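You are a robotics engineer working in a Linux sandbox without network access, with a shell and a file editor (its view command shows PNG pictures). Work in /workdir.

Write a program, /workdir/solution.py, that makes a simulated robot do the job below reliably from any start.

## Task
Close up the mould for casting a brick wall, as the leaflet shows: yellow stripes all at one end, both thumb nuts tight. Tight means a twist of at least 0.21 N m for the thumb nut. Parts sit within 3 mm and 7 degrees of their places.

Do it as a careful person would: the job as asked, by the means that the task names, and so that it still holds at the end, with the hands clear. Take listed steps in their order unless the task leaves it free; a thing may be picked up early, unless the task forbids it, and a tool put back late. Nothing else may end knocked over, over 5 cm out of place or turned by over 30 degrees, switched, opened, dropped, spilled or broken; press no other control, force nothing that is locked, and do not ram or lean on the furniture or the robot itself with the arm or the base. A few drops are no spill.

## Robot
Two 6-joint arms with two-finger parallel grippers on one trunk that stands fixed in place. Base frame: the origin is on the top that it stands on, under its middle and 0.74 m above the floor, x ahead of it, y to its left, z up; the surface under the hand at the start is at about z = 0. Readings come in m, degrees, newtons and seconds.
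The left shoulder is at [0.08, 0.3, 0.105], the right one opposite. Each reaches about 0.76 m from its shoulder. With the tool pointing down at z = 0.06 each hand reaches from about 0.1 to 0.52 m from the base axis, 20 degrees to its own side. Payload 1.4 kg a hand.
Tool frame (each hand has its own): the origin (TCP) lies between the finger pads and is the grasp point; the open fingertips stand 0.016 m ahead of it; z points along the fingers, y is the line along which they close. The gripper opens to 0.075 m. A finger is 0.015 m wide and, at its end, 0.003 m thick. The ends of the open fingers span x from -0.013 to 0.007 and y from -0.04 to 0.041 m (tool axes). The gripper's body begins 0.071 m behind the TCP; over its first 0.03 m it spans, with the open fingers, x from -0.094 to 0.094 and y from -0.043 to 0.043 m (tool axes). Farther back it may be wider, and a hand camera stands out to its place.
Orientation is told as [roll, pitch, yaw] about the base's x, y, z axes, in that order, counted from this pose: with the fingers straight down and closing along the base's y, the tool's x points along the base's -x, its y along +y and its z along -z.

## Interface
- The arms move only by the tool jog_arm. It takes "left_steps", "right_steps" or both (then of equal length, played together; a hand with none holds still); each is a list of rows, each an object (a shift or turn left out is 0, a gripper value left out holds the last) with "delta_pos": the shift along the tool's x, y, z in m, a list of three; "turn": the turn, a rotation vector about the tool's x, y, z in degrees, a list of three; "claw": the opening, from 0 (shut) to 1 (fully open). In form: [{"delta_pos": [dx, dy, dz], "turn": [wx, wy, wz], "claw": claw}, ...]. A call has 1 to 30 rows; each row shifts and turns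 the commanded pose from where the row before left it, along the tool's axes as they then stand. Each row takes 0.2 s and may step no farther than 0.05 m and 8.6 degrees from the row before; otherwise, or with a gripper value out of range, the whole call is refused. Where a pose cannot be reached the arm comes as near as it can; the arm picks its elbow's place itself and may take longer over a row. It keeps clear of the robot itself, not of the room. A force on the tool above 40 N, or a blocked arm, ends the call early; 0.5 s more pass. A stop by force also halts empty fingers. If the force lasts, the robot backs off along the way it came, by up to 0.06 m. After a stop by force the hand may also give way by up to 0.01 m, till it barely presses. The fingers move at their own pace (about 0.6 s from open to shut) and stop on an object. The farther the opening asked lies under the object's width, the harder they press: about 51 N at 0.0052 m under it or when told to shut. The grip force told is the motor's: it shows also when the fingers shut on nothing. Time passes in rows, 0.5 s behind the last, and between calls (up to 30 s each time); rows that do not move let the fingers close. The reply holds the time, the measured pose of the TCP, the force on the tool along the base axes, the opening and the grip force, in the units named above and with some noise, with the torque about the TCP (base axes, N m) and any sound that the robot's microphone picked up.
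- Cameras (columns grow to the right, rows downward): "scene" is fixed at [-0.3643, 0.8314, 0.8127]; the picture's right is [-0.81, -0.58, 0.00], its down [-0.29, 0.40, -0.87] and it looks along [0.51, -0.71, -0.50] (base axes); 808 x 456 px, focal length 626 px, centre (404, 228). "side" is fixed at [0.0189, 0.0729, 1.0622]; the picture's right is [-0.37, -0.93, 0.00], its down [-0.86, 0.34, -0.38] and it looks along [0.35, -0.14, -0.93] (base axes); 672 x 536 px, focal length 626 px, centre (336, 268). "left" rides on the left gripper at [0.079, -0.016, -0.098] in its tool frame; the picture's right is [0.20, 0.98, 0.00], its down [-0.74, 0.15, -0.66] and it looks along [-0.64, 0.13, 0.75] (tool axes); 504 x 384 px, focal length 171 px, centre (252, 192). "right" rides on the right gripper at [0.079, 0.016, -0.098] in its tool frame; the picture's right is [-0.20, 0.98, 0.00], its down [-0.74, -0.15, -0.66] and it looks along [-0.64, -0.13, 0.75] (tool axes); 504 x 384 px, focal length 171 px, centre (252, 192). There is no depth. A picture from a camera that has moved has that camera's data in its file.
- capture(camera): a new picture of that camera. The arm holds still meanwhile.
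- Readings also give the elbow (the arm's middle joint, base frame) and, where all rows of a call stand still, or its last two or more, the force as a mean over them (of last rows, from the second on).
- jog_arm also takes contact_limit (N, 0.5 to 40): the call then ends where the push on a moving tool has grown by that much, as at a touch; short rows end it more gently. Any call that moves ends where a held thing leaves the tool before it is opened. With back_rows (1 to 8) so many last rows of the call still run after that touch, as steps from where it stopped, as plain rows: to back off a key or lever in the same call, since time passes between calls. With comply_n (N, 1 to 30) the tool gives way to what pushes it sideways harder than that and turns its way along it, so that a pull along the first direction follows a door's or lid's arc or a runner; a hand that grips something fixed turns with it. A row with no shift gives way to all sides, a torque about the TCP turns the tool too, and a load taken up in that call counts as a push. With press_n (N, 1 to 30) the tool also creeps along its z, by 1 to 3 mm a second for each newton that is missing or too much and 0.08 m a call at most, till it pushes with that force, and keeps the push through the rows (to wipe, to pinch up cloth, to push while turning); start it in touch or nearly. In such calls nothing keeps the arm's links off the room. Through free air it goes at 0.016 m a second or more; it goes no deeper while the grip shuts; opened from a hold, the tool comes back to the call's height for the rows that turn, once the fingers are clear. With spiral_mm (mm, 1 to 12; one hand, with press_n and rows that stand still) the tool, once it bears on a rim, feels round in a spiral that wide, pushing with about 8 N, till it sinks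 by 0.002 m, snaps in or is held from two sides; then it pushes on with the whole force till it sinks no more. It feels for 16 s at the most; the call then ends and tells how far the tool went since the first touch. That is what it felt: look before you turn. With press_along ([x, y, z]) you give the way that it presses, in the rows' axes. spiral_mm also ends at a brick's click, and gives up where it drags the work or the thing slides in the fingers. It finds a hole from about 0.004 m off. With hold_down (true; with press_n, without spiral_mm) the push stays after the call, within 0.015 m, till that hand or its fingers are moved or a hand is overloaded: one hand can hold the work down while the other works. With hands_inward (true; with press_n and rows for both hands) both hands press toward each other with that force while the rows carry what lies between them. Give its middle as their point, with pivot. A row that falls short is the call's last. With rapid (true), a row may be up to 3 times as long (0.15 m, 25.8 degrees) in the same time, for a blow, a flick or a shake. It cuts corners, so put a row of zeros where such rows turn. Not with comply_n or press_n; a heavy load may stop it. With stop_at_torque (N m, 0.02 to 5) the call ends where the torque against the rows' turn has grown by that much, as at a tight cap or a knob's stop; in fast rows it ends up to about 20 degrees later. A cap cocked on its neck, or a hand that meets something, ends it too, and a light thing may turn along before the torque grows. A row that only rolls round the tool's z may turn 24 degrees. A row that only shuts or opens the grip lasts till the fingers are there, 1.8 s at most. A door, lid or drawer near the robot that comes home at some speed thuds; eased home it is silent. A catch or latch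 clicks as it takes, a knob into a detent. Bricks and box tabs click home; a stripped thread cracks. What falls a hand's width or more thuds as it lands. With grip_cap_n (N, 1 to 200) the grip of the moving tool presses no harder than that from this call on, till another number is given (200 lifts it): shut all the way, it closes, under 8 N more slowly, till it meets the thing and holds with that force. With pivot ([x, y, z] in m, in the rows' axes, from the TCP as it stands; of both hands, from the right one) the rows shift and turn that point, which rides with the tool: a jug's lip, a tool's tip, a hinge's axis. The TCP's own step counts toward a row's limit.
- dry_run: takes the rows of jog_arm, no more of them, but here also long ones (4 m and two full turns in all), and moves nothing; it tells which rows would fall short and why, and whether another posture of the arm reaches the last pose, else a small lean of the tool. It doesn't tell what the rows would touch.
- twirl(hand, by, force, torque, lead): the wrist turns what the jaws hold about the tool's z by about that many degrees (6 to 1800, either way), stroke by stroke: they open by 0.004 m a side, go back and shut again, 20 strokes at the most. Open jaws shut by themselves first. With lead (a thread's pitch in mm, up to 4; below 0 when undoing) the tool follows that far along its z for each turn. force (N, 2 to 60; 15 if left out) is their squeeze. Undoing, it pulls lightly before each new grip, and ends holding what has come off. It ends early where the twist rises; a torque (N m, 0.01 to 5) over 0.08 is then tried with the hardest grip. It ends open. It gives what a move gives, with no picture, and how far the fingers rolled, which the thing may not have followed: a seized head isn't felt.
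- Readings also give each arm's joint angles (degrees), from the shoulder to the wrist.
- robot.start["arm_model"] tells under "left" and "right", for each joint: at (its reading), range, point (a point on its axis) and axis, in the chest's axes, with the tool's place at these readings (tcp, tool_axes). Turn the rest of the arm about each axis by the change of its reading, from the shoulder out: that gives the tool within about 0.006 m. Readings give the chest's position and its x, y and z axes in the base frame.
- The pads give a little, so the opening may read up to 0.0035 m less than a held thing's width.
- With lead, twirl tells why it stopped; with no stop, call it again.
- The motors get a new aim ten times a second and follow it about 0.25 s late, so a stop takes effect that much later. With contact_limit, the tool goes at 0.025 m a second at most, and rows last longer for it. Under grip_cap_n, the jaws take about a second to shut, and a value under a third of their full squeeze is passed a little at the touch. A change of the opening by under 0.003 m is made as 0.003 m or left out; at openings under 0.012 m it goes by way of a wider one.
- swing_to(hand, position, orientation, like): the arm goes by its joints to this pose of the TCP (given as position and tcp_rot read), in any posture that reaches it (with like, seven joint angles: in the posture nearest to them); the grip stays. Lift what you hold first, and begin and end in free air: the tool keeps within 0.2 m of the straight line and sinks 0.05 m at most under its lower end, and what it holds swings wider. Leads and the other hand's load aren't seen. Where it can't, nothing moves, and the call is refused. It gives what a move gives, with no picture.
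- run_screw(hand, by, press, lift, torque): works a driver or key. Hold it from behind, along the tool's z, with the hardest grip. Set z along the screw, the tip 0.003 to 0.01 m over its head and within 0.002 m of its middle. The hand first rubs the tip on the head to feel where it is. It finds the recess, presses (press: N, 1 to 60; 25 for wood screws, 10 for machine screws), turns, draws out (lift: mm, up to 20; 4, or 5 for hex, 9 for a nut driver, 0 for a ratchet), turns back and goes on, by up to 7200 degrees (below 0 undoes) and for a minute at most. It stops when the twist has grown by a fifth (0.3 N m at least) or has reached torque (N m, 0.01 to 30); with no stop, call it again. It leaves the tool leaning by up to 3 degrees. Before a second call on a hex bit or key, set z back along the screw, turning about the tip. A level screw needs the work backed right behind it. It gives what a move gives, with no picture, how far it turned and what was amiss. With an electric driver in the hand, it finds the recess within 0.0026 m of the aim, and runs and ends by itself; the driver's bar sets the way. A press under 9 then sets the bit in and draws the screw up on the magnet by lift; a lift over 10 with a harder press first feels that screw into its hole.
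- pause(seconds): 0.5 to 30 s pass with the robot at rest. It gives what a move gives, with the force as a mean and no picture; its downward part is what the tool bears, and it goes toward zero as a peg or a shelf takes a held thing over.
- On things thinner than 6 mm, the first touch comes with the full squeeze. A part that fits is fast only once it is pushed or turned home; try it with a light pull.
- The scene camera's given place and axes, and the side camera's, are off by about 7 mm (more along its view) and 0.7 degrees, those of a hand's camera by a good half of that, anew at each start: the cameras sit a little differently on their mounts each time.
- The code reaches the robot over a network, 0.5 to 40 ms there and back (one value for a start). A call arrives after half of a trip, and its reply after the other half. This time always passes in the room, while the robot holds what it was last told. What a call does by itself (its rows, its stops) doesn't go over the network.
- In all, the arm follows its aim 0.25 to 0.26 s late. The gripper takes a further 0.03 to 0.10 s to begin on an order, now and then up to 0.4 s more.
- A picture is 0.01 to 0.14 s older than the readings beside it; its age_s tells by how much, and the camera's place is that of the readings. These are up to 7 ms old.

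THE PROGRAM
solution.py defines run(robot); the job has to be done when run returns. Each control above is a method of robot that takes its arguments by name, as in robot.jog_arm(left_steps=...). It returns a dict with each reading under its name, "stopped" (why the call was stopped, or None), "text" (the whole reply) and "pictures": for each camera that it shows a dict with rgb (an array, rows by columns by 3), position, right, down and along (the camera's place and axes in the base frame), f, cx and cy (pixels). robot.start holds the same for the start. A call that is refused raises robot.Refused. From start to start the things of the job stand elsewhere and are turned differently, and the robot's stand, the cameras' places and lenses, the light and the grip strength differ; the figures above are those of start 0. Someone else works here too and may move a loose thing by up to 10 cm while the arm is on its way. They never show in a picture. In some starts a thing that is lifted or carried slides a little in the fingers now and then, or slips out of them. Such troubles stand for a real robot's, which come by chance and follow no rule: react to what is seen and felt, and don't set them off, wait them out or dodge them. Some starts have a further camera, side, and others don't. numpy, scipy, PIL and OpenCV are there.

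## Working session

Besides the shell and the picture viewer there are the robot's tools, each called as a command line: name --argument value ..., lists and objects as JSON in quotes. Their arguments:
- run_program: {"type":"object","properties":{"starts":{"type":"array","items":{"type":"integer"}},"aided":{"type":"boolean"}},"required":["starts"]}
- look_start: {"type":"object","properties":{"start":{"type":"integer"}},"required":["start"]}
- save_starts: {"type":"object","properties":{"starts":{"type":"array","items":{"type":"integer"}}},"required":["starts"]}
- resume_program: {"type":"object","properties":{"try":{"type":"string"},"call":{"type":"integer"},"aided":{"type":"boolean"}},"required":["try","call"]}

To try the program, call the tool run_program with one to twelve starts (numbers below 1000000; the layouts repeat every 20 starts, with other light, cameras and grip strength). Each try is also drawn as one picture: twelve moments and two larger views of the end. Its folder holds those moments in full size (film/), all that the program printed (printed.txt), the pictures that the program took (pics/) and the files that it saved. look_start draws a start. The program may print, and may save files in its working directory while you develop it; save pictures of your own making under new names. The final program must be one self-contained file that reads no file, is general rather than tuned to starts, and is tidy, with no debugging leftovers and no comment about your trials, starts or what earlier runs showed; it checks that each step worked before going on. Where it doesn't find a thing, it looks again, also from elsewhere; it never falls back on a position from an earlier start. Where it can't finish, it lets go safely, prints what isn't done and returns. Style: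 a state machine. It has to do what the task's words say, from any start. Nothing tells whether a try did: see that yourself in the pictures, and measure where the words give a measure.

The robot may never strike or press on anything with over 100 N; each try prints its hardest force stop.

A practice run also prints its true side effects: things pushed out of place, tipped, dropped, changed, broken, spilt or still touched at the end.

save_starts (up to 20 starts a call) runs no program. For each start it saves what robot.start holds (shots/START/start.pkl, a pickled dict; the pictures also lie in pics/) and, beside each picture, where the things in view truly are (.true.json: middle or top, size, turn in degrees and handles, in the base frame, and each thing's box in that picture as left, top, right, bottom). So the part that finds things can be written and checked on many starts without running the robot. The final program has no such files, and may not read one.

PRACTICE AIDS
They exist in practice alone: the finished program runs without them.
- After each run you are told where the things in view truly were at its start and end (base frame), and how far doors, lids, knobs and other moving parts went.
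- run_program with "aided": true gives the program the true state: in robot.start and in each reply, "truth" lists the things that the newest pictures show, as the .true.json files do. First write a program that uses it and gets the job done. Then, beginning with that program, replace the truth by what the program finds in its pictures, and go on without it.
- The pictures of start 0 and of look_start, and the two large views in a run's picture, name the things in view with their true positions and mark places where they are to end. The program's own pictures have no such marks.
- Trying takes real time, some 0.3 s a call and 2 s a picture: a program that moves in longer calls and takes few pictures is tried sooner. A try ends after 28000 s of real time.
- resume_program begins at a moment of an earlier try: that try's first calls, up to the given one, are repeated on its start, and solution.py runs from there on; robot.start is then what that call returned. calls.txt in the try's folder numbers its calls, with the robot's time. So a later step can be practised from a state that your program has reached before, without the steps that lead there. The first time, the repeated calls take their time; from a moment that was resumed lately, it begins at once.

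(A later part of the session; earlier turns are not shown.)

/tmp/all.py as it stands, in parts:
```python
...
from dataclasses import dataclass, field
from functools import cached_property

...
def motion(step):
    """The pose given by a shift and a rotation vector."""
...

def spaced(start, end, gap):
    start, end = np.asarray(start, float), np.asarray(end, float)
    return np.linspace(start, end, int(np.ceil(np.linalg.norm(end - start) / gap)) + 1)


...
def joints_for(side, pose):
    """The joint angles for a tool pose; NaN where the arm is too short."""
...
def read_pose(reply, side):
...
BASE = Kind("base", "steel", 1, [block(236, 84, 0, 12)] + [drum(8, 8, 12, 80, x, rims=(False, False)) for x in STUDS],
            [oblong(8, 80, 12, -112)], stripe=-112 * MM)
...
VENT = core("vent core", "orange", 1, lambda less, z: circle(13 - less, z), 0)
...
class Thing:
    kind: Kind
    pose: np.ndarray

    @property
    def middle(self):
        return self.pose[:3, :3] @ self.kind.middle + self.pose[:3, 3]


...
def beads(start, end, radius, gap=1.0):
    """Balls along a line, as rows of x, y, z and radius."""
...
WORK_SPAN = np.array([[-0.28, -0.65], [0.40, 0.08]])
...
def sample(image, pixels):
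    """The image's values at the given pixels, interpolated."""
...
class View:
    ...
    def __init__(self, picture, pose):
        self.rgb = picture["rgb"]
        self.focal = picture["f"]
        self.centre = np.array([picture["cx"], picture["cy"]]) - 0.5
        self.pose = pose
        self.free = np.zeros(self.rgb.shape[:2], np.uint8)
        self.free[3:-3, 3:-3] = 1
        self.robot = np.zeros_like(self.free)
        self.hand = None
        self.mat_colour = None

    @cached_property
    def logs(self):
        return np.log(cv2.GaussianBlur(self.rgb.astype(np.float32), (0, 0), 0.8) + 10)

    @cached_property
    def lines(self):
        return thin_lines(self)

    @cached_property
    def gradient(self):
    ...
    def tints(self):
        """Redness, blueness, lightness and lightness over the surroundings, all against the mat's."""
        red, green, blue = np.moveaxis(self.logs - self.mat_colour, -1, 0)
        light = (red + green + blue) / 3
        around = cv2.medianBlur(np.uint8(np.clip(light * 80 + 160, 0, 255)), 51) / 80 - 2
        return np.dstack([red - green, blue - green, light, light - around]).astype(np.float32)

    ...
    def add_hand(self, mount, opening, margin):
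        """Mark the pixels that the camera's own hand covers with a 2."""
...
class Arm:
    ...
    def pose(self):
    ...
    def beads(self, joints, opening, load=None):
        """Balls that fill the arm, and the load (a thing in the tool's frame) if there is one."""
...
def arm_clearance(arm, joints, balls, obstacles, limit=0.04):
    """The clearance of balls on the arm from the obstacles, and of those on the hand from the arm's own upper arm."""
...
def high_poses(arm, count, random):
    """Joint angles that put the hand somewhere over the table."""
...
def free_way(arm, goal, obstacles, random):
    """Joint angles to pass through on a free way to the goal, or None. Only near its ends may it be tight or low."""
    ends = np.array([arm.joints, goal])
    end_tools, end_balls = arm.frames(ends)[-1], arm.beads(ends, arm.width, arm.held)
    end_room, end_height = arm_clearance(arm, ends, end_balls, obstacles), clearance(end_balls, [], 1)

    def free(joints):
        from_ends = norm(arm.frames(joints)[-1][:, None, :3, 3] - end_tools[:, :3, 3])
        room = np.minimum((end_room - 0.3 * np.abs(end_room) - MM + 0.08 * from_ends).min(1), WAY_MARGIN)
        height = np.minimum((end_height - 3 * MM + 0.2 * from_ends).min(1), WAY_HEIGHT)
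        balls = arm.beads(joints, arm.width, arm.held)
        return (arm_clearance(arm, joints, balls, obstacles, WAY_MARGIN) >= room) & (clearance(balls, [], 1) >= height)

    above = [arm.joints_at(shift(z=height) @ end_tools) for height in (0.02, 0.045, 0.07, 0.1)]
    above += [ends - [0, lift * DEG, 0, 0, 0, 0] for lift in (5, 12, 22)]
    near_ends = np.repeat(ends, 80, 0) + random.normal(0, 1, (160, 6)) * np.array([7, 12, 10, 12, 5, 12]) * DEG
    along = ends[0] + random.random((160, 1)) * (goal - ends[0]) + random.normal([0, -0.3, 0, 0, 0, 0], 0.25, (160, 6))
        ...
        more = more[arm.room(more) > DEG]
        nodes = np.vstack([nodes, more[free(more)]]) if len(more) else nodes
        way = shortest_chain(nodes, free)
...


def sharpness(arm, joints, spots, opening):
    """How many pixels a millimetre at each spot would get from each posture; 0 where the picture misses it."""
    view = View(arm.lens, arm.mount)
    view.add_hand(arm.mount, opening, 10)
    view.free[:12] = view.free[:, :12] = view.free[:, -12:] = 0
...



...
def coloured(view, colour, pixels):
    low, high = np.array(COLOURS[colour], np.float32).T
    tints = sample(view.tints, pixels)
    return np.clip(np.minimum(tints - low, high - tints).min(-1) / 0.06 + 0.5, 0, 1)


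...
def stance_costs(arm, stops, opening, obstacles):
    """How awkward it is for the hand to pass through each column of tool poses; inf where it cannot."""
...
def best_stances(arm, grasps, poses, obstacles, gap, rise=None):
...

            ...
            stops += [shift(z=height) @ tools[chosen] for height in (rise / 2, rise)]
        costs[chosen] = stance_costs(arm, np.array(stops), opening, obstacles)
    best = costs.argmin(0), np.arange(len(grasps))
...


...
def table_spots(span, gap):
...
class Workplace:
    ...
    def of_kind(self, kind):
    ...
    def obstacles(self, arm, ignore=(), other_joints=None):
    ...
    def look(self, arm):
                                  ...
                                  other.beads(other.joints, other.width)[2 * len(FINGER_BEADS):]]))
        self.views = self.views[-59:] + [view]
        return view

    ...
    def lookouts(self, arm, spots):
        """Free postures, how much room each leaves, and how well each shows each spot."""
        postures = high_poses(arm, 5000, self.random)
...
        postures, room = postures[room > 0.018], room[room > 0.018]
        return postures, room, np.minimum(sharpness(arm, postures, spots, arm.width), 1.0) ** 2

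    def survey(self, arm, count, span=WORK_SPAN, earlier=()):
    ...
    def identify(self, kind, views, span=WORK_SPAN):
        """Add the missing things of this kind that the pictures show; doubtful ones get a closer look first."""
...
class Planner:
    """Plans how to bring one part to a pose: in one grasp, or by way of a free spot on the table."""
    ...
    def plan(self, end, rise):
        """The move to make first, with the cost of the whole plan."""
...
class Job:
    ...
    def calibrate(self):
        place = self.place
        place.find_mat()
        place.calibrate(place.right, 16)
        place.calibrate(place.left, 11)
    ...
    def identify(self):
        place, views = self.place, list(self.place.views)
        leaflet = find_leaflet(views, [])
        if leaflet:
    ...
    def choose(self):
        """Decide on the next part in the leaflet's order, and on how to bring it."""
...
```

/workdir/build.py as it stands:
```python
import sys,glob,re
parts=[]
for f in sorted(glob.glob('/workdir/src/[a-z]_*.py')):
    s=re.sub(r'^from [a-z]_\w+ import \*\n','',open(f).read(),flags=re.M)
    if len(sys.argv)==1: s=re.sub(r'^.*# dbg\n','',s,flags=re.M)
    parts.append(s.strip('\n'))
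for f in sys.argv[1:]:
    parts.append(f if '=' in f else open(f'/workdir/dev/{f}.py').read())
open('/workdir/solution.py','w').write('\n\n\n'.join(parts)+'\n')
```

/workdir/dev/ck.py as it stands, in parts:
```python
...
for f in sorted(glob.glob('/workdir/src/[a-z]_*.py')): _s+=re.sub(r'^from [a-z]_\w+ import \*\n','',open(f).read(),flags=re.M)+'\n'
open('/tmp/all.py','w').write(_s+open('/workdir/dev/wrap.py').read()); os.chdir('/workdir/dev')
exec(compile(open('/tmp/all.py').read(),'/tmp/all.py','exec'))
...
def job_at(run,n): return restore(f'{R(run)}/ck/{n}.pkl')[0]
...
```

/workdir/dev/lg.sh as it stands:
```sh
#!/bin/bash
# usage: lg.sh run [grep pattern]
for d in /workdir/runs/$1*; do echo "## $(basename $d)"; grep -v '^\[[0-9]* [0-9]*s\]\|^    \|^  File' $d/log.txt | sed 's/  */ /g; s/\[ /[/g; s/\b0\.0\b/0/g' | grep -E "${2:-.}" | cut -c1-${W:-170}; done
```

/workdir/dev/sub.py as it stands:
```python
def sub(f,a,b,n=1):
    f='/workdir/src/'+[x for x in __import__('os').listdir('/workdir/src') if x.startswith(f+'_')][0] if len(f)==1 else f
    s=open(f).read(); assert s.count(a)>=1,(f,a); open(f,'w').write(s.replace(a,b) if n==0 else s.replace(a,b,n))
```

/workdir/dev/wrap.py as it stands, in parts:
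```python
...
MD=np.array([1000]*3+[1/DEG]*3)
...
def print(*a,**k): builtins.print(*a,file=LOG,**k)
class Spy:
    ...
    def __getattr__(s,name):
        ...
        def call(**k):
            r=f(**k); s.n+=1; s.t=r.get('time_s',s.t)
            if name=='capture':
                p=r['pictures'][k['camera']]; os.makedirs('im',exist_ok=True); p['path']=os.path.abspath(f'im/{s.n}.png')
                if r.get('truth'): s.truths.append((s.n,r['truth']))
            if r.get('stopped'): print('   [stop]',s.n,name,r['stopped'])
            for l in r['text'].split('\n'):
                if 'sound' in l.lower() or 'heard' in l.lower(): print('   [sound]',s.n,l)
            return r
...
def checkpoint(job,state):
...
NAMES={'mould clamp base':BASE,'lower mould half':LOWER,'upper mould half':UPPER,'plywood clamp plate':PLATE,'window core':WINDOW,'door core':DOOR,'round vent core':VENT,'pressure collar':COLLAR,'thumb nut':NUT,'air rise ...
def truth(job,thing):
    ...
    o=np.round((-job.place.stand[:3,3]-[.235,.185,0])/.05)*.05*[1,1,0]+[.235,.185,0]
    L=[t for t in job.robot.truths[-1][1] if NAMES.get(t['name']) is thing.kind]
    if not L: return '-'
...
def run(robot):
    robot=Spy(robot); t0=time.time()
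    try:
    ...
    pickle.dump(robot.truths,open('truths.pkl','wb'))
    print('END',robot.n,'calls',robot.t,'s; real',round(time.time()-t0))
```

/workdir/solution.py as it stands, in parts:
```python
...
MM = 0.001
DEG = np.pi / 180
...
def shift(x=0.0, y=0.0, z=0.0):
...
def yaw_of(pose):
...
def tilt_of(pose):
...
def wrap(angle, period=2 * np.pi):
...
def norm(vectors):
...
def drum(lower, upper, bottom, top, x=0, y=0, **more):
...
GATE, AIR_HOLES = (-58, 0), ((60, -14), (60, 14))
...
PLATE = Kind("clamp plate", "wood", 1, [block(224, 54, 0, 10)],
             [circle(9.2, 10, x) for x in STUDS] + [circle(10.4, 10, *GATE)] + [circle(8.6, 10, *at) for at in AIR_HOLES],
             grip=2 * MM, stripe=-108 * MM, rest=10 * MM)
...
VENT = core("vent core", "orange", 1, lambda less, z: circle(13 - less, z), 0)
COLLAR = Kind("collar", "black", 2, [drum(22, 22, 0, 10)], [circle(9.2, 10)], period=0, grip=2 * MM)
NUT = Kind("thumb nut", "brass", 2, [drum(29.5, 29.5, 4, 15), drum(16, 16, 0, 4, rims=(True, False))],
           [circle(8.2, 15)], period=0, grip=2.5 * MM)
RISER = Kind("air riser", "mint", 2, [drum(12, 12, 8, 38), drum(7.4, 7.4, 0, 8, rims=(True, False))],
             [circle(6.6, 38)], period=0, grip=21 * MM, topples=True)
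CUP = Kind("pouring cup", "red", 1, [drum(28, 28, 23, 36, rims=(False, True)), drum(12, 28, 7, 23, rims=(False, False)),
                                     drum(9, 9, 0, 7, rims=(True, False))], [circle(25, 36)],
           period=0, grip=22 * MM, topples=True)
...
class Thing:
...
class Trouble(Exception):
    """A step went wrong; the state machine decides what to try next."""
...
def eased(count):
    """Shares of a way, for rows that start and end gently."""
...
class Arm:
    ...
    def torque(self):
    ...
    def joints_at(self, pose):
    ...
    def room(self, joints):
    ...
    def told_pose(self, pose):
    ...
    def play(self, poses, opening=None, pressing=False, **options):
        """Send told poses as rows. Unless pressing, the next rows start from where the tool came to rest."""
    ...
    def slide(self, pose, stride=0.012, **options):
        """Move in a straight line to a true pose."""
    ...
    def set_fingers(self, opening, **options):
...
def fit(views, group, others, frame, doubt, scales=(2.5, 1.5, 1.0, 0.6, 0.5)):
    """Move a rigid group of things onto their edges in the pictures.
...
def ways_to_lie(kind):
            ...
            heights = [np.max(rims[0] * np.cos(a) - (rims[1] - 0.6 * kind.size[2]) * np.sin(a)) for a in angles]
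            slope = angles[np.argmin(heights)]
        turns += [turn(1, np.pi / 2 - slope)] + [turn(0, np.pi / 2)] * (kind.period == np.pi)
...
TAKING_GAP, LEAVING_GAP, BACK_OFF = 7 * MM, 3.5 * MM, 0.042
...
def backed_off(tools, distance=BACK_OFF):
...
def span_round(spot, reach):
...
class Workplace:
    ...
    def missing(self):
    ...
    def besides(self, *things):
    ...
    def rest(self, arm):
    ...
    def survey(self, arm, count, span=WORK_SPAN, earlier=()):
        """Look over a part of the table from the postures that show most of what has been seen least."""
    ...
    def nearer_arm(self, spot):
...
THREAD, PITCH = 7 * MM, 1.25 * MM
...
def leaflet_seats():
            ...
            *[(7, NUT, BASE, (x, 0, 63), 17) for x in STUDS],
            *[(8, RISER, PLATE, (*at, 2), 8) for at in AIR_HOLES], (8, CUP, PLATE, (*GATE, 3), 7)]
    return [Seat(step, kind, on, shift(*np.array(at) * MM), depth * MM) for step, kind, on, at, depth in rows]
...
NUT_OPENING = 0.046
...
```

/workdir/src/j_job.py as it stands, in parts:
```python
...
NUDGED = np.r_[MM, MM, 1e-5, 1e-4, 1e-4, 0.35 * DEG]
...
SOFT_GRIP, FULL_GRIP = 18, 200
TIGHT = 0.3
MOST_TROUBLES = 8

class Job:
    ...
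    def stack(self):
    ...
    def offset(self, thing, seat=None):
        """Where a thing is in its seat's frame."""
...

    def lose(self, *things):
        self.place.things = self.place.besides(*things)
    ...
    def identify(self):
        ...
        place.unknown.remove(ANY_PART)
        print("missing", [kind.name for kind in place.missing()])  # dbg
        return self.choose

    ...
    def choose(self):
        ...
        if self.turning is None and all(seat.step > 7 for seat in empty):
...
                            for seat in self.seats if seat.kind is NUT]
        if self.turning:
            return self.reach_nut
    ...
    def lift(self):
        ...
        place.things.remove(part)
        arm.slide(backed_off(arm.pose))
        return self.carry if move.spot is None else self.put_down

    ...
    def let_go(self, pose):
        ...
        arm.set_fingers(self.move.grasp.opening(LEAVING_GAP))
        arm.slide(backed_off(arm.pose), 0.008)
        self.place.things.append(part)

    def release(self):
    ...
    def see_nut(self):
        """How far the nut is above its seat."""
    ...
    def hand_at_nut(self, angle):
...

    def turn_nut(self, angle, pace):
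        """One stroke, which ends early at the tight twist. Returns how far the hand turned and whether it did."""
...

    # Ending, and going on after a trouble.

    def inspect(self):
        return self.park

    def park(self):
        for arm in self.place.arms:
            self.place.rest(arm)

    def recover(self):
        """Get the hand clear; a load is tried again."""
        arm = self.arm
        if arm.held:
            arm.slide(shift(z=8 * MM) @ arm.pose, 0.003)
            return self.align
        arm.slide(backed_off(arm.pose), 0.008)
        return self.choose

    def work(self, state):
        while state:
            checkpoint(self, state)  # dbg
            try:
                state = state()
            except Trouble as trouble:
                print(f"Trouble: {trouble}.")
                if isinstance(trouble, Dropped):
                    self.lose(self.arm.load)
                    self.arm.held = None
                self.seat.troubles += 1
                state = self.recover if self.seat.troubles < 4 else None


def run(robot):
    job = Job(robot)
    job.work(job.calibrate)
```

View /workdir/v/a.png

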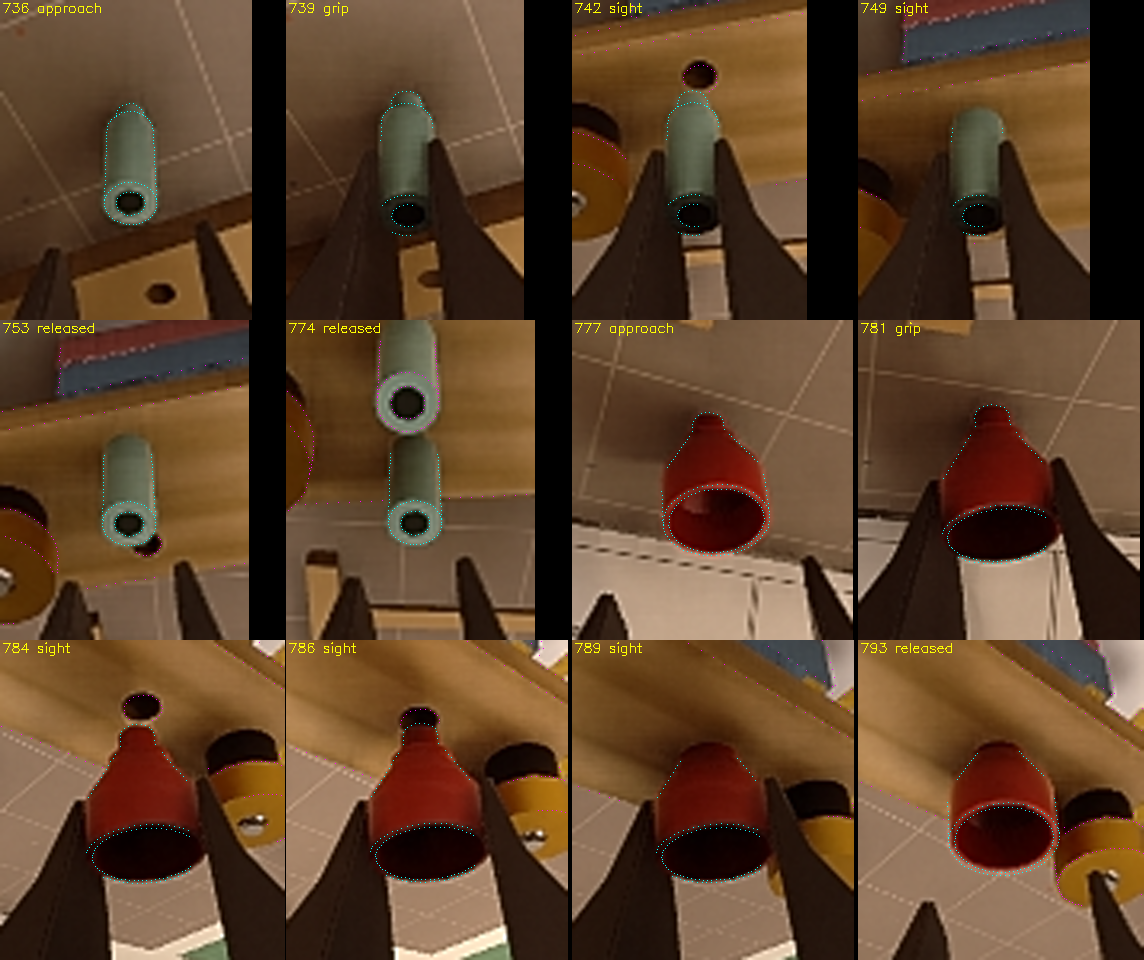

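```bash
cd /workdir && python3 - <<'E'
exec(open('/workdir/dev/sub.py').read())
sub('b','[drum(12, 12, 8, 38), drum(7.4, 7.4, 0, 8, rims=(True, False))]','[drum(12, 12, 9.5, 38), drum(7.4, 7.4, 0, 9.5, rims=(True, False))]')
sub('b','drum(12, 28, 7, 23, rims=(False, False))','drum(14, 28, 9.5, 23, rims=(False, False))')
sub('b','drum(9, 9, 0, 7, rims=(True, False))','drum(9, 9, 0, 9.5, rims=(True, False))')
sub('b','period=0, grip=2 * MM)','period=0, grip=2 * MM, topples=True)')
sub('b','period=0, grip=2.5 * MM)','period=0, grip=2.5 * MM, topples=True)')
sub('i','''*[(8, RISER, PLATE, (*at, 2), 8) for at in AIR_HOLES], (8, CUP, PLATE, (*GATE, 3), 7)]''','''*[(8, RISER, PLATE, (*at, 0.5), 9.5) for at in AIR_HOLES], (8, CUP, PLATE, (*GATE, 0.3), 9.7)]''')
sub('f','slope = angles[np.argmin(heights)]','slope = angles[np.argmax(np.diff(heights) > 0)]')
s=open('src/j_job.py').read()
a=s.index('    def turn_nut(self'); b=s.index('    # Ending, and going on')
s=s[:a]+'''    def grip_nut(self):
        arm = self.arm
        arm.slide(self.hand_at_nut(0), 0.005)
        arm.set_fingers(0, grip_cap_n=FULL_GRIP)
        if not 0.025 < arm.width < 0.032:
            raise Trouble("the fingers missed the thumb nut")

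    def loose_nut(self, angle):
        """Open the fingers after a stroke of up to this angle, and note how far the nut has come."""
        arm, nut = self.arm, self.seat.part
        turned = wrap(yaw_of(self.hand_at_nut(angle / 2)) - yaw_of(arm.pose)) + angle / 2
        print("  turn", round(angle / DEG), round(turned / DEG), (arm.pose - self.hand_at_nut(turned))[:3, 3] * 1000, arm.force)  # dbg
        arm.slide(arm.pose)
        arm.set_fingers(NUT_OPENING)
        nut.pose = shift(z=-PITCH * turned / (2 * np.pi)) @ nut.pose
        return turned

    def turn_nut(self, angle, pace):
        """One stroke and the way back. True if the nut's resistance ended it."""
        arm = self.arm
        self.grip_nut()
        angles = angle * eased(int(angle / pace) + 2)
        poses = shift(z=-PITCH * angles / (2 * np.pi)) @ self.hand_at_nut(angles)
        stopped = arm.play(arm.told_pose(poses), rapid=pace > 8 * DEG, stop_at_torque=SNUG)
        turned = self.loose_nut(angle)
        arm.play(arm.told_pose(self.hand_at_nut(turned * (1 - eased(int(abs(turned) / (20 * DEG)) + 2)))), rapid=True)
        return bool(stopped)

    def leave_nut(self):
        self.back_away()
        self.turning.pop(0)
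        return self.choose

    def run_down(self):
        """Screw the nut down to just over its collar, so that it does not tip the plate."""
        for _ in range(int(3 * THREAD / PITCH * np.pi / self.stroke.sweep) + 3):
            height = self.see_nut()
            angle = min((height - 0.3 * MM) / PITCH * 2 * np.pi, self.stroke.sweep)
            if angle < 60 * DEG or self.turn_nut(angle, 14 * DEG) and height < 2 * MM:
                return self.leave_nut
        raise Trouble("the thumb nut does not go down")

    def snug(self):
        for _ in range(int(4 * np.pi / self.stroke.sweep) + 2):
            self.see_nut()
            if self.turn_nut(self.stroke.sweep, 5 * DEG):
                return self.tighten
        raise Trouble("the thumb nut does not come to bear")

    def tighten(self):
        """Wind the nut on in small steps, measuring the twist at rest, till it is well over what counts as tight."""
        arm, twist = self.arm, 0
        if self.see_nut() > 2.5 * MM:
            return self.snug
        self.grip_nut()
        log = []  # dbg
        for angle in np.arange(2.5 * DEG, min(self.stroke.sweep, 75 * DEG), 2.5 * DEG):
            stopped = arm.play([arm.told_pose(self.hand_at_nut(angle))] * 2, pressing=True)
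            twist = max(twist, arm.torque[2])
            log.append("%.2f" % arm.torque[2])  # dbg
            if stopped or twist > 2.3 * TIGHT or norm((arm.pose - self.hand_at_nut(angle))[:2, 3]) > 5 * MM:
                break
        print("  prove", *log)  # dbg
        self.loose_nut(angle)
        if twist < 1.7 * TIGHT:
            self.turning[0] = self.seat, "snug"
            raise Trouble("the thumb nut is not tight yet")
        return self.leave_nut

'''+s[b:]
a=s.index('    def inspect(self')
b=s.index('def run(robot)')
s=s[:a]+'''    def inspect(self):
        """Look the finished mould over; a part that has come off is fetched again."""
        place, middle = self.place, self.stack[0].middle
        self.arm = place.nearer_arm(middle)
        views = place.survey(self.arm, 3, span_round(middle, 0.09))
        for seat in self.seats:
            trial = Thing(seat.kind, seat.part.pose)
            found, expected = fit(views, [trial], place.besides(seat.part), trial.pose, NUDGED)
            print("  inspect", seat.kind.name, round(found, 2), round(expected), self.offset(trial, seat) * MD)  # dbg
            if seat.step == 8 and expected > 20 and found < 0.4:
                self.lose(seat.part)
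                self.seat, seat.part = seat, None
                raise Trouble(f"the {seat.kind.name} has come out")
        return self.park

    def park(self):
        for arm in self.place.arms:
            self.place.rest(arm)
        print("The mould is closed up.")

    def recover(self):
        """Get the hand clear; a load is tried again."""
        arm = self.arm
        if arm.held:
            arm.slide(shift(z=8 * MM) @ arm.pose, 0.003)
            return self.align
        if self.turning:
            arm.set_fingers(NUT_OPENING)
        self.back_away()
        return self.choose

    def work(self, state):
        while state:
            checkpoint(self, state)  # dbg
            try:
                state = state()
            except Trouble as trouble:
                print(f"Trouble: {trouble}.")
                if isinstance(trouble, Dropped):
                    self.lose(self.arm.load)
                    self.arm.held = None
                self.seat.troubles += 1
                state = self.recover if self.seat.troubles < 4 else None


'''+s[b:]
open('src/j_job.py','w').write(s)
sub('j','TIGHT = 0.3\n','TIGHT, SNUG = 0.21, 0.3\n')
sub('j','''            self.turning = [(seat, task) for task in ("run_down", "tighten", "tighten", "tighten")
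                            for seat in self.seats if seat.kind is NUT]
''','''            one, other = (seat for seat in self.seats if seat.kind is NUT)
            self.turning = [(one, "run_down"), (other, "run_down"), (other, "snug"), (one, "snug"), (other, "tighten")]
''')
sub('j','''    def lose(self, *things):''','''    def back_away(self):
        """Draw the hand back out of what is round it, as far as the arm reaches."""
        arm = self.arm
        goals = backed_off(arm.pose, np.array([[1], [0.7], [0.4]]) * BACK_OFF)
        goals = goals[arm.room(arm.joints_at(goals)) > 0]
        if len(goals):
            arm.slide(goals[0], 0.008)

    def lose(self, *things):''')
sub('j','''        arm.slide(backed_off(arm.pose), 0.008)
        self.place.things.append(part)''','''        self.place.things.append(part)
        self.back_away()''')
sub('j','''        arm.slide(backed_off(arm.pose))
        return self.carry''','''        self.back_away()
        return self.carry''')
sub('j','''[kind.name for kind in place.missing()])  # dbg
            if not set''','''[kind.name for kind in place.missing()], [(t.kind.name, round(tilt_of(t.pose) / DEG), truth(self, t)) for t in place.things[-1:]])  # dbg
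            if not set''')
sub('/workdir/dev/wrap.py',"if 'sound' in l.lower() or 'heard' in l.lower(): print('   [sound]',s.n,l)","if l and not l.startswith(('left_','right_','chest','time_s','stopped')) and name!='capture' and l[:12] not in s.__dict__.setdefault('odd',[]):\n                    print('   [text]',s.n,l[:150])\n                    if not any(w in l.lower() for w in('sound','heard','thud','click','crack')): s.odd.append(l[:12])")
sub('/workdir/dev/wrap.py',"""    L=[t for t in job.robot.truths[-1][1] if NAMES.get(t['name']) is thing.kind]""","""    L=[t for n,T in job.robot.truths[-1:] for t in T if NAMES.get(t['name']) is thing.kind]""")
E
sed -i 's/^    robot=Spy(robot); t0=time.time()/    import warnings; warnings.simplefilter("ignore"); robot=Spy(robot); t0=time.time()/' dev/wrap.py
python3 build.py wrap; python3 -m pyflakes solution.py 2>/dev/null | head
```

```text
(no output)
```

run_program --starts '[120,122,123,124,125,126,127,128,129,130]' --aided true

```text
start 120: the program ran to its end; ended at 1321 s after 1020 calls; force stops 0; side effects: none; picture: runs/024_start120/film.png
truly, at the start (base frame, m): mould clamp base middle [0.221, -0.166, 0.04], turned -172.0 degrees; lower mould half middle [0.247, 0.151, 0.009], turned -120.0 degrees; window core middle [0.396, 0.139, 0.013], turned -176.0 degrees; door core middle [0.264, -0.048, 0.013], turned -133.0 degrees; window core middle [0.365, 0.082, 0.013], turned -101.0 degrees; round vent core middle [0.547, 0.179, 0.013], turned 13.0 degrees; upper mould half middle [0.455, 0.105, 0.008], turned -90.0 degrees; plywood clamp plate middle [0.43, -0.122, 0.015], turned -89.0 degrees; pressure collar middle [0.263, -0.349, 0.005], turned -142.0 degrees; pressure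 collar middle [0.539, -0.392, 0.005], turned 144.0 degrees; pouring cup middle [0.152, -0.409, 0.018], turned -14.0 degrees; air riser middle [0.37, -0.181, 0.019], turned 123.0 degrees; air riser middle [0.391, -0.333, 0.019], turned 36.0 degrees; thumb nut middle [0.315, -0.379, 0.008], turned -31.0 degrees; thumb nut middle [0.318, -0.433, 0.008], turned -73.0 degrees; slate roof middle [0.43, 0.335, 0.026], turned -90.0 degrees
truly, at the end (base frame, m): mould clamp base middle [0.221, -0.166, 0.04], turned -172.0 degrees; lower mould half middle [0.221, -0.166, 0.018], turned -172.0 degrees; window core middle [0.202, -0.173, 0.026], turned 8.0 degrees; door core middle [0.228, -0.162, 0.026], turned -172.0 degrees; window core middle [0.257, -0.165, 0.026], turned -172.0 degrees; round vent core middle [0.179, -0.178, 0.026], turned -179.0 degrees; upper mould half middle [0.221, -0.166, 0.035], turned -172.0 degrees; plywood clamp plate middle [0.221, -0.166, 0.048], turned -172.0 degrees; pressure collar middle [0.315, -0.153, 0.058], turned -100.0 degrees; pressure collar middle [0.126, -0.179, 0.058], turned -172.0 degrees; pouring cup middle [0.279, -0.157, 0.061], turned 109.0 degrees; air riser middle [0.163, -0.188, 0.062], turned -134.0 degrees; air riser middle [0.159, -0.16, 0.062], turned 90.0 degrees; thumb nut middle [0.316, -0.153, 0.07], turned -23.0 degrees; thumb nut middle [0.125, -0.179, 0.07], turned 152.0 degrees; grooved timber post middle [0.26, 0.325, 0.041], turned -90.0 degrees

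start 122: the program ran to its end; ended at 1113 s after 736 calls; force stops 0; side effects: none; picture: runs/024_start122/film.png
truly, at the start (base frame, m): mould clamp base middle [0.231, -0.497, 0.04], turned 180.0 degrees; lower mould half middle [0.302, -0.369, 0.009], turned -179.0 degrees; window core middle [0.312, -0.312, 0.013], turned 130.0 degrees; door core middle [0.264, -0.291, 0.013], turned 134.0 degrees; window core middle [0.344, -0.111, 0.013], turned -40.0 degrees; round vent core middle [0.426, -0.258, 0.013], turned 43.0 degrees; upper mould half middle [0.438, -0.155, 0.008], turned -77.0 degrees; plywood clamp plate middle [0.43, -0.425, 0.015], turned -90.0 degrees; pressure collar middle [0.501, -0.388, 0.005], turned 127.0 degrees; pressure collar middle [0.51, -0.586, 0.005], turned -90.0 degrees; pouring cup middle [0.453, -0.682, 0.018], turned -33.0 degrees; air riser middle [0.1, -0.586, 0.019], turned -176.0 degrees; air riser middle [0.065, -0.556, 0.019], turned -179.0 degrees; thumb nut middle [0.287, -0.673, 0.008], turned -55.0 degrees; thumb nut middle [0.377, -0.703, 0.008], turned 78.0 degrees; brick chimney middle [0.475, 0.272, 0.021], turned -90.0 degrees
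truly, at the end (base frame, m): mould clamp base middle [0.231, -0.497, 0.04], turned 179.0 degrees; lower mould half middle [0.231, -0.497, 0.018], turned 179.0 degrees; window core middle [0.267, -0.502, 0.026], turned -1.0 degrees; door core middle [0.239, -0.495, 0.026], turned 179.0 degrees; window core middle [0.21, -0.501, 0.026], turned -1.0 degrees; round vent core middle [0.187, -0.503, 0.026], turned -8.0 degrees; upper mould half middle [0.23, -0.497, 0.035], turned 178.0 degrees; plywood clamp plate middle [0.231, -0.498, 0.048], turned 179.0 degrees; pressure collar middle [0.326, -0.498, 0.058], turned 163.0 degrees; pressure collar middle [0.134, -0.496, 0.058], turned -119.0 degrees; pouring cup middle [0.289, -0.499, 0.061], turned -26.0 degrees; air riser middle [0.171, -0.511, 0.062], turned -168.0 degrees; air riser middle [0.171, -0.483, 0.062], turned -61.0 degrees; thumb nut middle [0.327, -0.498, 0.07], turned -131.0 degrees; thumb nut middle [0.135, -0.496, 0.07], turned -67.0 degrees; window panel middle [0.353, 0.427, 0.035], turned -90.0 degrees

start 123: the simulator could not run this start; take another

start 124: the program ran to its end; ended at 1166 s after 915 calls; force stops 0; side effects: none; picture: runs/024_start124/film.png
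truly, at the start (base frame, m): mould clamp base middle [0.288, -0.106, 0.04], turned -96.0 degrees; lower mould half middle [0.236, 0.154, 0.009], turned 17.0 degrees; window core middle [0.202, 0.016, 0.013], turned 39.0 degrees; door core middle [0.374, 0.002, 0.013], turned 90.0 degrees; window core middle [0.17, -0.11, 0.013], turned 25.0 degrees; round vent core middle [0.182, 0.07, 0.013], turned -138.0 degrees; upper mould half middle [0.436, 0.184, 0.008], turned -168.0 degrees; plywood clamp plate middle [0.43, -0.125, 0.015], turned -90.0 degrees; pressure collar middle [0.351, -0.395, 0.005], turned -32.0 degrees; pressure collar middle [0.175, -0.203, 0.005], turned -42.0 degrees; pouring cup middle [0.491, -0.298, 0.018], turned -37.0 degrees; air riser middle [0.241, -0.356, 0.019], turned 170.0 degrees; air riser middle [0.115, -0.198, 0.019], turned 168.0 degrees; thumb nut middle [0.305, -0.266, 0.008], turned 107.0 degrees; thumb nut middle [0.198, -0.313, 0.008], turned -49.0 degrees; slate roof middle [0.43, 0.335, 0.026], turned -90.0 degrees
truly, at the end (base frame, m): mould clamp base middle [0.288, -0.106, 0.04], turned -96.0 degrees; lower mould half middle [0.288, -0.106, 0.018], turned -96.0 degrees; window core middle [0.29, -0.126, 0.026], turned 84.0 degrees; door core middle [0.286, -0.098, 0.026], turned 84.0 degrees; window core middle [0.296, -0.07, 0.026], turned -6.0 degrees; round vent core middle [0.29, -0.149, 0.026], turned 177.0 degrees; upper mould half middle [0.289, -0.106, 0.035], turned -96.0 degrees; plywood clamp plate middle [0.289, -0.106, 0.048], turned -96.0 degrees; pressure collar middle [0.279, -0.202, 0.058], turned -8.0 degrees; pressure collar middle [0.298, -0.011, 0.058], turned 21.0 degrees; pouring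 cup middle [0.295, -0.048, 0.061], turned 46.0 degrees; air riser middle [0.297, -0.167, 0.062], turned -150.0 degrees; air riser middle [0.269, -0.165, 0.062], turned -88.0 degrees; thumb nut middle [0.279, -0.202, 0.07], turned 80.0 degrees; thumb nut middle [0.298, -0.011, 0.07], turned -46.0 degrees; grooved timber post middle [0.26, 0.325, 0.041], turned -90.0 degrees

start 125: the simulator could not run this start; take another

start 126: the simulator could not run this start; take another

start 127: the program did not end by itself; ended at 113 s after 73 calls; force stops 0; side effects: none; picture: runs/024_start127/film.png
truly, at the start (base frame, m): mould clamp base middle [0.221, -0.185, 0.04], turned 92.0 degrees; lower mould half middle [0.128, 0.08, 0.009], turned 94.0 degrees; window core middle [0.286, 0.003, 0.013], turned 47.0 degrees; door core middle [0.269, 0.132, 0.013], turned -145.0 degrees; window core middle [0.1, -0.153, 0.013], turned -130.0 degrees; round vent core middle [0.146, -0.12, 0.013], turned 55.0 degrees; upper mould half middle [0.346, 0.154, 0.008], turned 80.0 degrees; plywood clamp plate middle [0.38, -0.125, 0.015], turned -90.0 degrees; pressure collar middle [0.442, -0.279, 0.005], turned -114.0 degrees; pressure collar middle [0.319, -0.371, 0.005], turned 148.0 degrees; pouring cup middle [0.3, -0.05, 0.018], turned -20.0 degrees; air riser middle [0.499, -0.388, 0.019], turned 96.0 degrees; air riser middle [0.323, -0.246, 0.019], turned -94.0 degrees; thumb nut middle [0.214, -0.341, 0.008], turned 66.0 degrees; thumb nut middle [0.283, -0.42, 0.008], turned 77.0 degrees; slate roof middle [0.38, 0.335, 0.026], turned -90.0 degrees
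truly, at the end (base frame, m): mould clamp base middle [0.221, -0.185, 0.04], turned 92.0 degrees; lower mould half middle [0.128, 0.08, 0.009], turned 94.0 degrees; window core middle [0.286, 0.003, 0.013], turned 47.0 degrees; door core middle [0.269, 0.132, 0.013], turned -145.0 degrees; window core middle [0.1, -0.153, 0.013], turned -130.0 degrees; round vent core middle [0.146, -0.12, 0.013], turned 55.0 degrees; upper mould half middle [0.346, 0.154, 0.008], turned 80.0 degrees; plywood clamp plate middle [0.38, -0.125, 0.015], turned -90.0 degrees; pressure collar middle [0.442, -0.279, 0.005], turned -114.0 degrees; pressure collar middle [0.319, -0.371, 0.005], turned 148.0 degrees; pouring cup middle [0.3, -0.05, 0.018], turned -20.0 degrees; air riser middle [0.499, -0.388, 0.019], turned 96.0 degrees; air riser middle [0.323, -0.246, 0.019], turned -94.0 degrees; thumb nut middle [0.214, -0.341, 0.008], turned 66.0 degrees; thumb nut middle [0.283, -0.42, 0.008], turned 77.0 degrees; grooved timber post middle [0.21, 0.277, 0.041], turned -90.0 degrees

start 128: the program did not end by itself; ended at 133 s after 112 calls; force stops 0; side effects: none; picture: runs/024_start128/film.png
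truly, at the start (base frame, m): mould clamp base middle [0.232, -0.15, 0.04], turned 164.0 degrees; lower mould half middle [0.165, 0.154, 0.009], turned -22.0 degrees; window core middle [0.34, 0.084, 0.013], turned 137.0 degrees; door core middle [0.29, -0.01, 0.013], turned 75.0 degrees; window core middle [0.555, 0.13, 0.013], turned 101.0 degrees; round vent core middle [0.302, 0.152, 0.013], turned 47.0 degrees; upper mould half middle [0.441, 0.086, 0.008], turned 78.0 degrees; plywood clamp plate middle [0.43, -0.125, 0.015], turned -90.0 degrees; pressure collar middle [0.311, -0.346, 0.005], turned 168.0 degrees; pressure collar middle [0.48, -0.4, 0.005], turned 12.0 degrees; pouring cup middle [0.391, -0.283, 0.018], turned -177.0 degrees; air riser middle [0.502, -0.159, 0.019], turned -135.0 degrees; air riser middle [0.331, -0.416, 0.019], turned -32.0 degrees; thumb nut middle [0.459, -0.343, 0.008], turned 146.0 degrees; thumb nut middle [0.217, -0.351, 0.008], turned 172.0 degrees; slate roof middle [0.43, 0.335, 0.026], turned -90.0 degrees
truly, at the end (base frame, m): mould clamp base middle [0.232, -0.15, 0.04], turned 164.0 degrees; lower mould half middle [0.165, 0.154, 0.009], turned -22.0 degrees; window core middle [0.34, 0.084, 0.013], turned 137.0 degrees; door core middle [0.29, -0.01, 0.013], turned 75.0 degrees; window core middle [0.555, 0.13, 0.013], turned 101.0 degrees; round vent core middle [0.302, 0.152, 0.013], turned 47.0 degrees; upper mould half middle [0.441, 0.086, 0.008], turned 78.0 degrees; plywood clamp plate middle [0.43, -0.125, 0.015], turned -90.0 degrees; pressure collar middle [0.311, -0.346, 0.005], turned 168.0 degrees; pressure collar middle [0.48, -0.4, 0.005], turned 12.0 degrees; pouring cup middle [0.391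, -0.283, 0.018], turned -177.0 degrees; air riser middle [0.502, -0.159, 0.019], turned -135.0 degrees; air riser middle [0.331, -0.416, 0.019], turned -32.0 degrees; thumb nut middle [0.459, -0.343, 0.008], turned 146.0 degrees; thumb nut middle [0.217, -0.351, 0.008], turned 172.0 degrees; mould leaflet middle [0.639, -0.12, 0.133], turned -90.0 degrees

start 129: the simulator could not run this start; take another

start 130: the program did not end by itself; ended at 119 s after 94 calls; force stops 0; side effects: none; picture: runs/024_start130/film.png
truly, at the start (base frame, m): mould clamp base middle [0.235, -0.131, 0.04], turned -32.0 degrees; lower mould half middle [0.265, 0.148, 0.009], turned -169.0 degrees; window core middle [0.486, -0.039, 0.013], turned -46.0 degrees; door core middle [0.163, -0.007, 0.013], turned -97.0 degrees; window core middle [0.222, 0.049, 0.013], turned -119.0 degrees; round vent core middle [0.334, 0.216, 0.013], turned 94.0 degrees; upper mould half middle [0.451, 0.159, 0.008], turned -87.0 degrees; plywood clamp plate middle [0.43, -0.125, 0.015], turned -90.0 degrees; pressure collar middle [0.481, -0.347, 0.005], turned -35.0 degrees; pressure collar middle [0.329, -0.297, 0.005], turned -33.0 degrees; pouring cup middle [0.253, -0.35, 0.018], turned -99.0 degrees; air riser middle [0.181, -0.402, 0.019], turned 41.0 degrees; air riser middle [0.223, -0.429, 0.019], turned 56.0 degrees; thumb nut middle [0.265, -0.296, 0.008], turned -140.0 degrees; thumb nut middle [0.312, -0.36, 0.008], turned 86.0 degrees; slate roof middle [0.43, 0.335, 0.026], turned -90.0 degrees
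truly, at the end (base frame, m): mould clamp base middle [0.235, -0.131, 0.04], turned -32.0 degrees; lower mould half middle [0.265, 0.148, 0.009], turned -169.0 degrees; window core middle [0.486, -0.039, 0.013], turned -46.0 degrees; door core middle [0.163, -0.007, 0.013], turned -97.0 degrees; window core middle [0.222, 0.049, 0.013], turned -119.0 degrees; round vent core middle [0.334, 0.216, 0.013], turned 94.0 degrees; upper mould half middle [0.451, 0.159, 0.008], turned -87.0 degrees; plywood clamp plate middle [0.43, -0.125, 0.015], turned -90.0 degrees; pressure collar middle [0.481, -0.347, 0.005], turned -35.0 degrees; pressure collar middle [0.329, -0.297, 0.005], turned -33.0 degrees; pouring cup middle [0.253, -0.35, 0.018], turned -99.0 degrees; air riser middle [0.181, -0.402, 0.019], turned 41.0 degrees; air riser middle [0.223, -0.429, 0.019], turned 56.0 degrees; thumb nut middle [0.265, -0.296, 0.008], turned -140.0 degrees; thumb nut middle [0.312, -0.36, 0.008], turned 86.0 degrees; grooved timber post middle [0.26, 0.277, 0.041], turned -90.0 degrees
```

```bash
cd /workdir; free -m; cat /sys/fs/cgroup/memory.max /sys/fs/cgroup/memory.peak /sys/fs/cgroup/memory.events 2>/dev/null; df -h /workdir | tail -1; ls runs | grep 024; for s in 127 128 130 123; do echo $s; cat runs/024_start$s/printed.txt | tail -3; tail -3 runs/024_start$s/log.txt; done; dmesg 2>/dev/null | tail -5
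```

```text
               total        used        free      shared  buff/cache   available
Mem:            3984         368        2965          13         882        3616
Swap:              0           0           0
/dev/vda        252G  4.4G   77G   6% /
024_start120
024_start122
024_start123
024_start124
024_start125
024_start126
024_start127
024_start128
024_start129
024_start130
127
   [text] 50 right hand out of reach, approached as far as the arm can: row 10 (row 10: joint 4 at its end (1 is at the shoulder); short by 0.013 m and 7.0 degrees
grain left 1.0375861 1
[73 113s] identify
128
grain right 1.288181 2
grain left 0.79613537 1
[112 133s] identify
130
   [text] 71 right hand out of reach, approached as far as the arm can: row 11 (row 11: joint 4 at its end (1 is at the shoulder); short by 0.007 m and 1.0 degrees
grain left 0.7118974 1
[94 119s] identify
123
grain right 0.8035993 1
grain left 0.75304717 1
[73 119s] identify
```

```bash
cd /workdir && W=150 bash dev/lg.sh 024_start12[024] 'Trouble|text|prove|gone|search|spiral|END|== .*relay|== (run|snug|tight)|confirm|missing|inspect (air|pour)|Error'
```

```text
## 024_start120
 [text] 1 left joints allow a turn about the tool's z of: [60.0, -60.0]
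 [text] 3 right joints allow a turn about the tool's z of: [60.0, -60.0]
missing []
 [text] 195 the right tool went since the first touch: [-0.0013, 0.0009, -0.0074]
 spiral [-0.4 0.1 0 0.2 -1.1 0.3] [0.2 0.9 5.3]
 [text] 221 the left tool went since the first touch: [0.002, 0.0001, -0.0075]
 spiral [-1.2 0.7 0.2 3.4 -0.2 -0] [1.2 0.9 5.5]
== window core left 4.2 lean 0 relay
Trouble: the thumb nut slipped out of the right hand.
 searched [-31.3 -650.0 208.7 -495.3] [] [('thumb nut', 0, 'T[-0 -1.0 0.5] 0')]
== run_down right 230 lean 0
== run_down right 110 lean 0
== snug right 105 lean 0
 prove -0.02 -0.05 0.19 0.35 0.58
== snug right 230 lean 0
 prove 0.30 0.22 0.14 0.06 0.07 -0.03 0.17 0.31 0.49
== tighten right 105 lean 0
 prove -0.03 -0.04 0.21 0.34 0.58
 inspect air riser 0.95 211 [-0 0.8 0 0 -0 -0]
 inspect air riser 0.95 244 [0.5 0.6 0 0 0 0]
 inspect pouring cup 0.89 113 [0 -0.4 -0 0 -0 0]
END 1020 calls 1320.8 s; real 2593
## 024_start122
 [text] 1 left joints allow a turn about the tool's z of: [60.0, -60.0]
 [text] 3 right joints allow a turn about the tool's z of: [60.0, -60.0]
 confirm air riser [-170.2 -439.9 19.0] 0.92 0.77
missing []
 [text] 148 the right tool went since the first touch: [0, 0, -0.0067]
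 spiral [-0.8 0.7 -0.5 -0.1 -0.2 -0.2] [-0.1 -1.5 5.4]
 spiral [0.6 -1.2 0.2 0.4 -0.6 -0] [1.2 -1.0 5.5]
 spiral [0.5 0.4 -0.1 -0.4 0.1 -0.1] [1.1 -0.1 5.4]
 spiral [0.7 -0.3 0.3 -1.5 -0.2 -0.5] [0.6 0.9 5.4]
== run_down right 230 lean 0
== run_down right 230 lean 0
== snug right 230 lean 0
 prove 0.23 0.29 0.35 0.33 0.23 0.36 0.63
== snug right 230 lean 0
 prove -0.12 -0.14 0.14 0.26 0.57
== tighten right 230 lean 0
 prove 0.00 0.28 0.40 0.48 0.84
 inspect air riser 0.91 243 [0.2 0.1 0 0 -0 0]
 inspect air riser 0.91 230 [0.2 -0.1 0 0 -0 0]
 inspect pouring cup 0.92 124 [-0 0.1 0 0 0 0]
END 736 calls 1112.6 s; real 2244
## 024_start124
 [text] 1 left joints allow a turn about the tool's z of: [70.0, -70.0]
 [text] 3 right joints allow a turn about the tool's z of: [60.0, -60.0]
 [text] 126 left hand out of reach, approached as far as the arm can: row 19 (row 19: joint 4 at its end (1 is at the shoulder); short by 0.026 m and 
 confirm window core [-33.3 -168.6 12.5] 0.7 0.7
 confirm window core [-64.5 -294.9 12.5] 0.59 0.77
missing []
 [text] 275 the right tool went since the first touch: [-0.0002, 0.0012, -0.0068]
 spiral [0.5 0.5 -0.5 0.5 0.6 -0.1] [-1.0 -0.2 4.9]
 spiral [0.4 -0.7 7.0 -0.2 -0.4 0] [0.8 -1.0 3.8]
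== run_down right 230 lean 0
== run_down right 230 lean 0
== snug right 230 lean 0
 prove 0.12 0.19 0.19 0.21 0.20 0.19 0.08 0.15 0.00 -0.04 0.04 0.10 0.20 0.07 0.11 0.20 0.26 0.20 0.38 0.46 0.55
== snug right 230 lean 0
 prove 0.19 0.06 -0.01 0.01 0.13 0.39 0.56
== tighten right 230 lean 0
 prove 0.24 0.49
 inspect air riser 0.86 223 [0.5 -0.3 0 0 0 0]
 inspect air riser 0.96 180 [0.8 0.4 -0 -0 0 -0]
 inspect pouring cup 0.85 105 [1.3 -0.1 -0 0 0 0]
END 915 calls 1166.2 s; real 2361
```

```bash
cd /workdir && python3 - <<'E'
exec(open('/workdir/dev/sub.py').read())
sub('a','from functools import cached_property','from functools import cached_property, lru_cache')
sub('c','''        self.rgb = picture["rgb"]
''','''        self.rgb = np.uint8(np.round(picture["rgb"]))
''')
sub('c','''    @cached_property
    def logs(self):''','''    @property
    @lru_cache(2)
    def logs(self):''')
sub('c','''    @cached_property
    def gradient(self):''','''    @property
    @lru_cache(7)
    def gradient(self):''')
sub('c','''    @cached_property
    def grain(self):''','''    @property
    @lru_cache(7)
    def grain(self):''')
sub('c','''lightness over the surroundings, all against the mat's."""''','''lightness over the surroundings, in thousandths and against the mat's."""''')
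sub('c','''return np.dstack([red - green, blue - green, light, light - around]).astype(np.float32)''','''return np.int16(np.dstack([red - green, blue - green, light, light - around]) * 1000)''')
sub('f','tints = sample(view.tints, pixels)','tints = sample(view.tints, pixels) / np.float32(1000)')
sub('a','''def spaced(''','''def in_batches(function, items, size=150):
    """The function's rows for all the items, worked out a few at a time to spare memory."""
    return np.concatenate([function(batch) for batch in np.array_split(items, len(items) // size + 1)])


def spaced(''')
sub('h','''        postures = high_poses(arm, 5000, self.random)
        room = arm_clearance(arm, postures, arm.beads(postures, arm.width, arm.held), self.obstacles(arm))
        postures, room = postures[room > 0.018], room[room > 0.018]
        return postures, room, np.minimum(sharpness(arm, postures, spots, arm.width), 1.0) ** 2
''','''        postures, obstacles = high_poses(arm, 5000, self.random), self.obstacles(arm)
        room = in_batches(lambda some: arm_clearance(arm, some, arm.beads(some, arm.width, arm.held), obstacles), postures)
        postures, room = postures[room > 0.018], room[room > 0.018]
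        return postures, room, np.minimum(in_batches(lambda some: sharpness(arm, some, spots), postures), 1.0) ** 2
''')
sub('e','def sharpness(arm, joints, spots, opening):','def sharpness(arm, joints, spots):')
sub('e','view.add_hand(arm.mount, opening, 10)','view.add_hand(arm.mount, arm.width, 10)')
sub('e','''nodes = np.vstack([nodes, more[free(more)]]) if len(more) else nodes''','''nodes = np.vstack([nodes, more[in_batches(free, more)]]) if len(more) else nodes''')
sub('g','''        costs[chosen] = stance_costs(arm, np.array(stops), opening, obstacles)''','''        costs[chosen] = in_batches(lambda some: stance_costs(arm, some.swapaxes(0, 1), opening, obstacles), np.stack(stops, 1), 60)''')
sub('h','''        self.views = self.views[-59:] + [view]
''','''        if not self.left.calibrated:
            self.views.append(view)
''')
sub('j','''        place, views = self.place, list(self.place.views)
''','''        place = self.place
        views, place.views = place.views, []
''')
sub('/workdir/dev/wrap.py',"""            r=f(**k); s.n+=1;""","""            prev=s.__dict__.get('last'); r=f(**k); s.n+=1
            if name!='capture': s.last=r
            if 'out of reach' in r['text'] and prev:
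                sd='left' if 'left_steps' in k else 'right'; P=read_pose(prev,sd); J=[]
                for row in k[sd+'_steps']: P=P@motion(np.r_[row['delta_pos'],np.array(row['turn'])*DEG]); J.append(joints_for(sd,P)/DEG)
                print('   [reach]',s.n,[l for l in r['text'].split('\\n') if 'out of reach' in l][0][50:400],np.round(J)[:,3].astype(int),np.round(J)[:,4].astype(int))
            0;""")
sub('/workdir/dev/wrap.py',"""'s; real',round(time.time()-t0))""","""'s; real',round(time.time()-t0),'MB',__import__('resource').getrusage(0).ru_maxrss//1024,'cpu',round(time.process_time()))""")
sub('/workdir/dev/wrap.py',"'stopped')) and","'stopped','left joints','right joints','the right tool went','the left tool went')) and")
sub('/workdir/dev/wrap.py',"if r.get('truth'): s.truths.append((s.n,r['truth']))","if r.get('truth'): s.truths.append((s.n,[{k:t.get(k) for k in('name','centre','yaw','tilt','foot_top_z')} for t in r['truth'] if t['name'] in NAMES]))")
E
cat > dev/t_a.py <<'E'
exec(open('/workdir/dev/ck.py').read())
import resource,time
M=lambda s:print(s,resource.getrusage(0).ru_maxrss//1024,round(time.process_time(),1))
M('start')
j=job_at('024_start128',112); P=j.place
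M('loaded'); P.lookouts(P.right,table_spots(WORK_SPAN,.026)); M('lookouts')
P.confirm=lambda t:True
j.identify(); M('identify')
j.choose(); M('choose')
Planner(P,P.of_kind(VENT)[0]).plan(P.of_kind(BASE)[0].pose@shift(.043,0,.014),.03); M('vent')
E
export OMP_NUM_THREADS=1 OPENBLAS_NUM_THREADS=1; python3 dev/t_a.py; grep -h 'out of reach' runs/024*/log.txt | cut -c1-200
```

```text
start 84 0.8
loaded 125 1.1
lookouts 137 1.5
   [text] 126 left hand out of reach, approached as far as the arm can: row 19 (row 19: joint 4 at its end (1 is at the shoulder); short by 0.026 m and 3.0 degrees)
   [text] 50 right hand out of reach, approached as far as the arm can: row 10 (row 10: joint 4 at its end (1 is at the shoulder); short by 0.013 m and 7.0 degrees
   [text] 71 right hand out of reach, approached as far as the arm can: row 11 (row 11: joint 4 at its end (1 is at the shoulder); short by 0.007 m and 1.0 degreesTraceback (most recent call last):
  File "/workdir/dev/t_a.py", line 8, in <module>
    j.identify(); M('identify')
    ~~~~~~~~~~^^
  File "/tmp/all.py", line 1772, in identify
    place.unknown.remove(ANY_LEAFLET)
    ~~~~~~~~~~~~~~~~~~~~^^^^^^^^^^^^^
ValueError: list.remove(x): x not in list
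```

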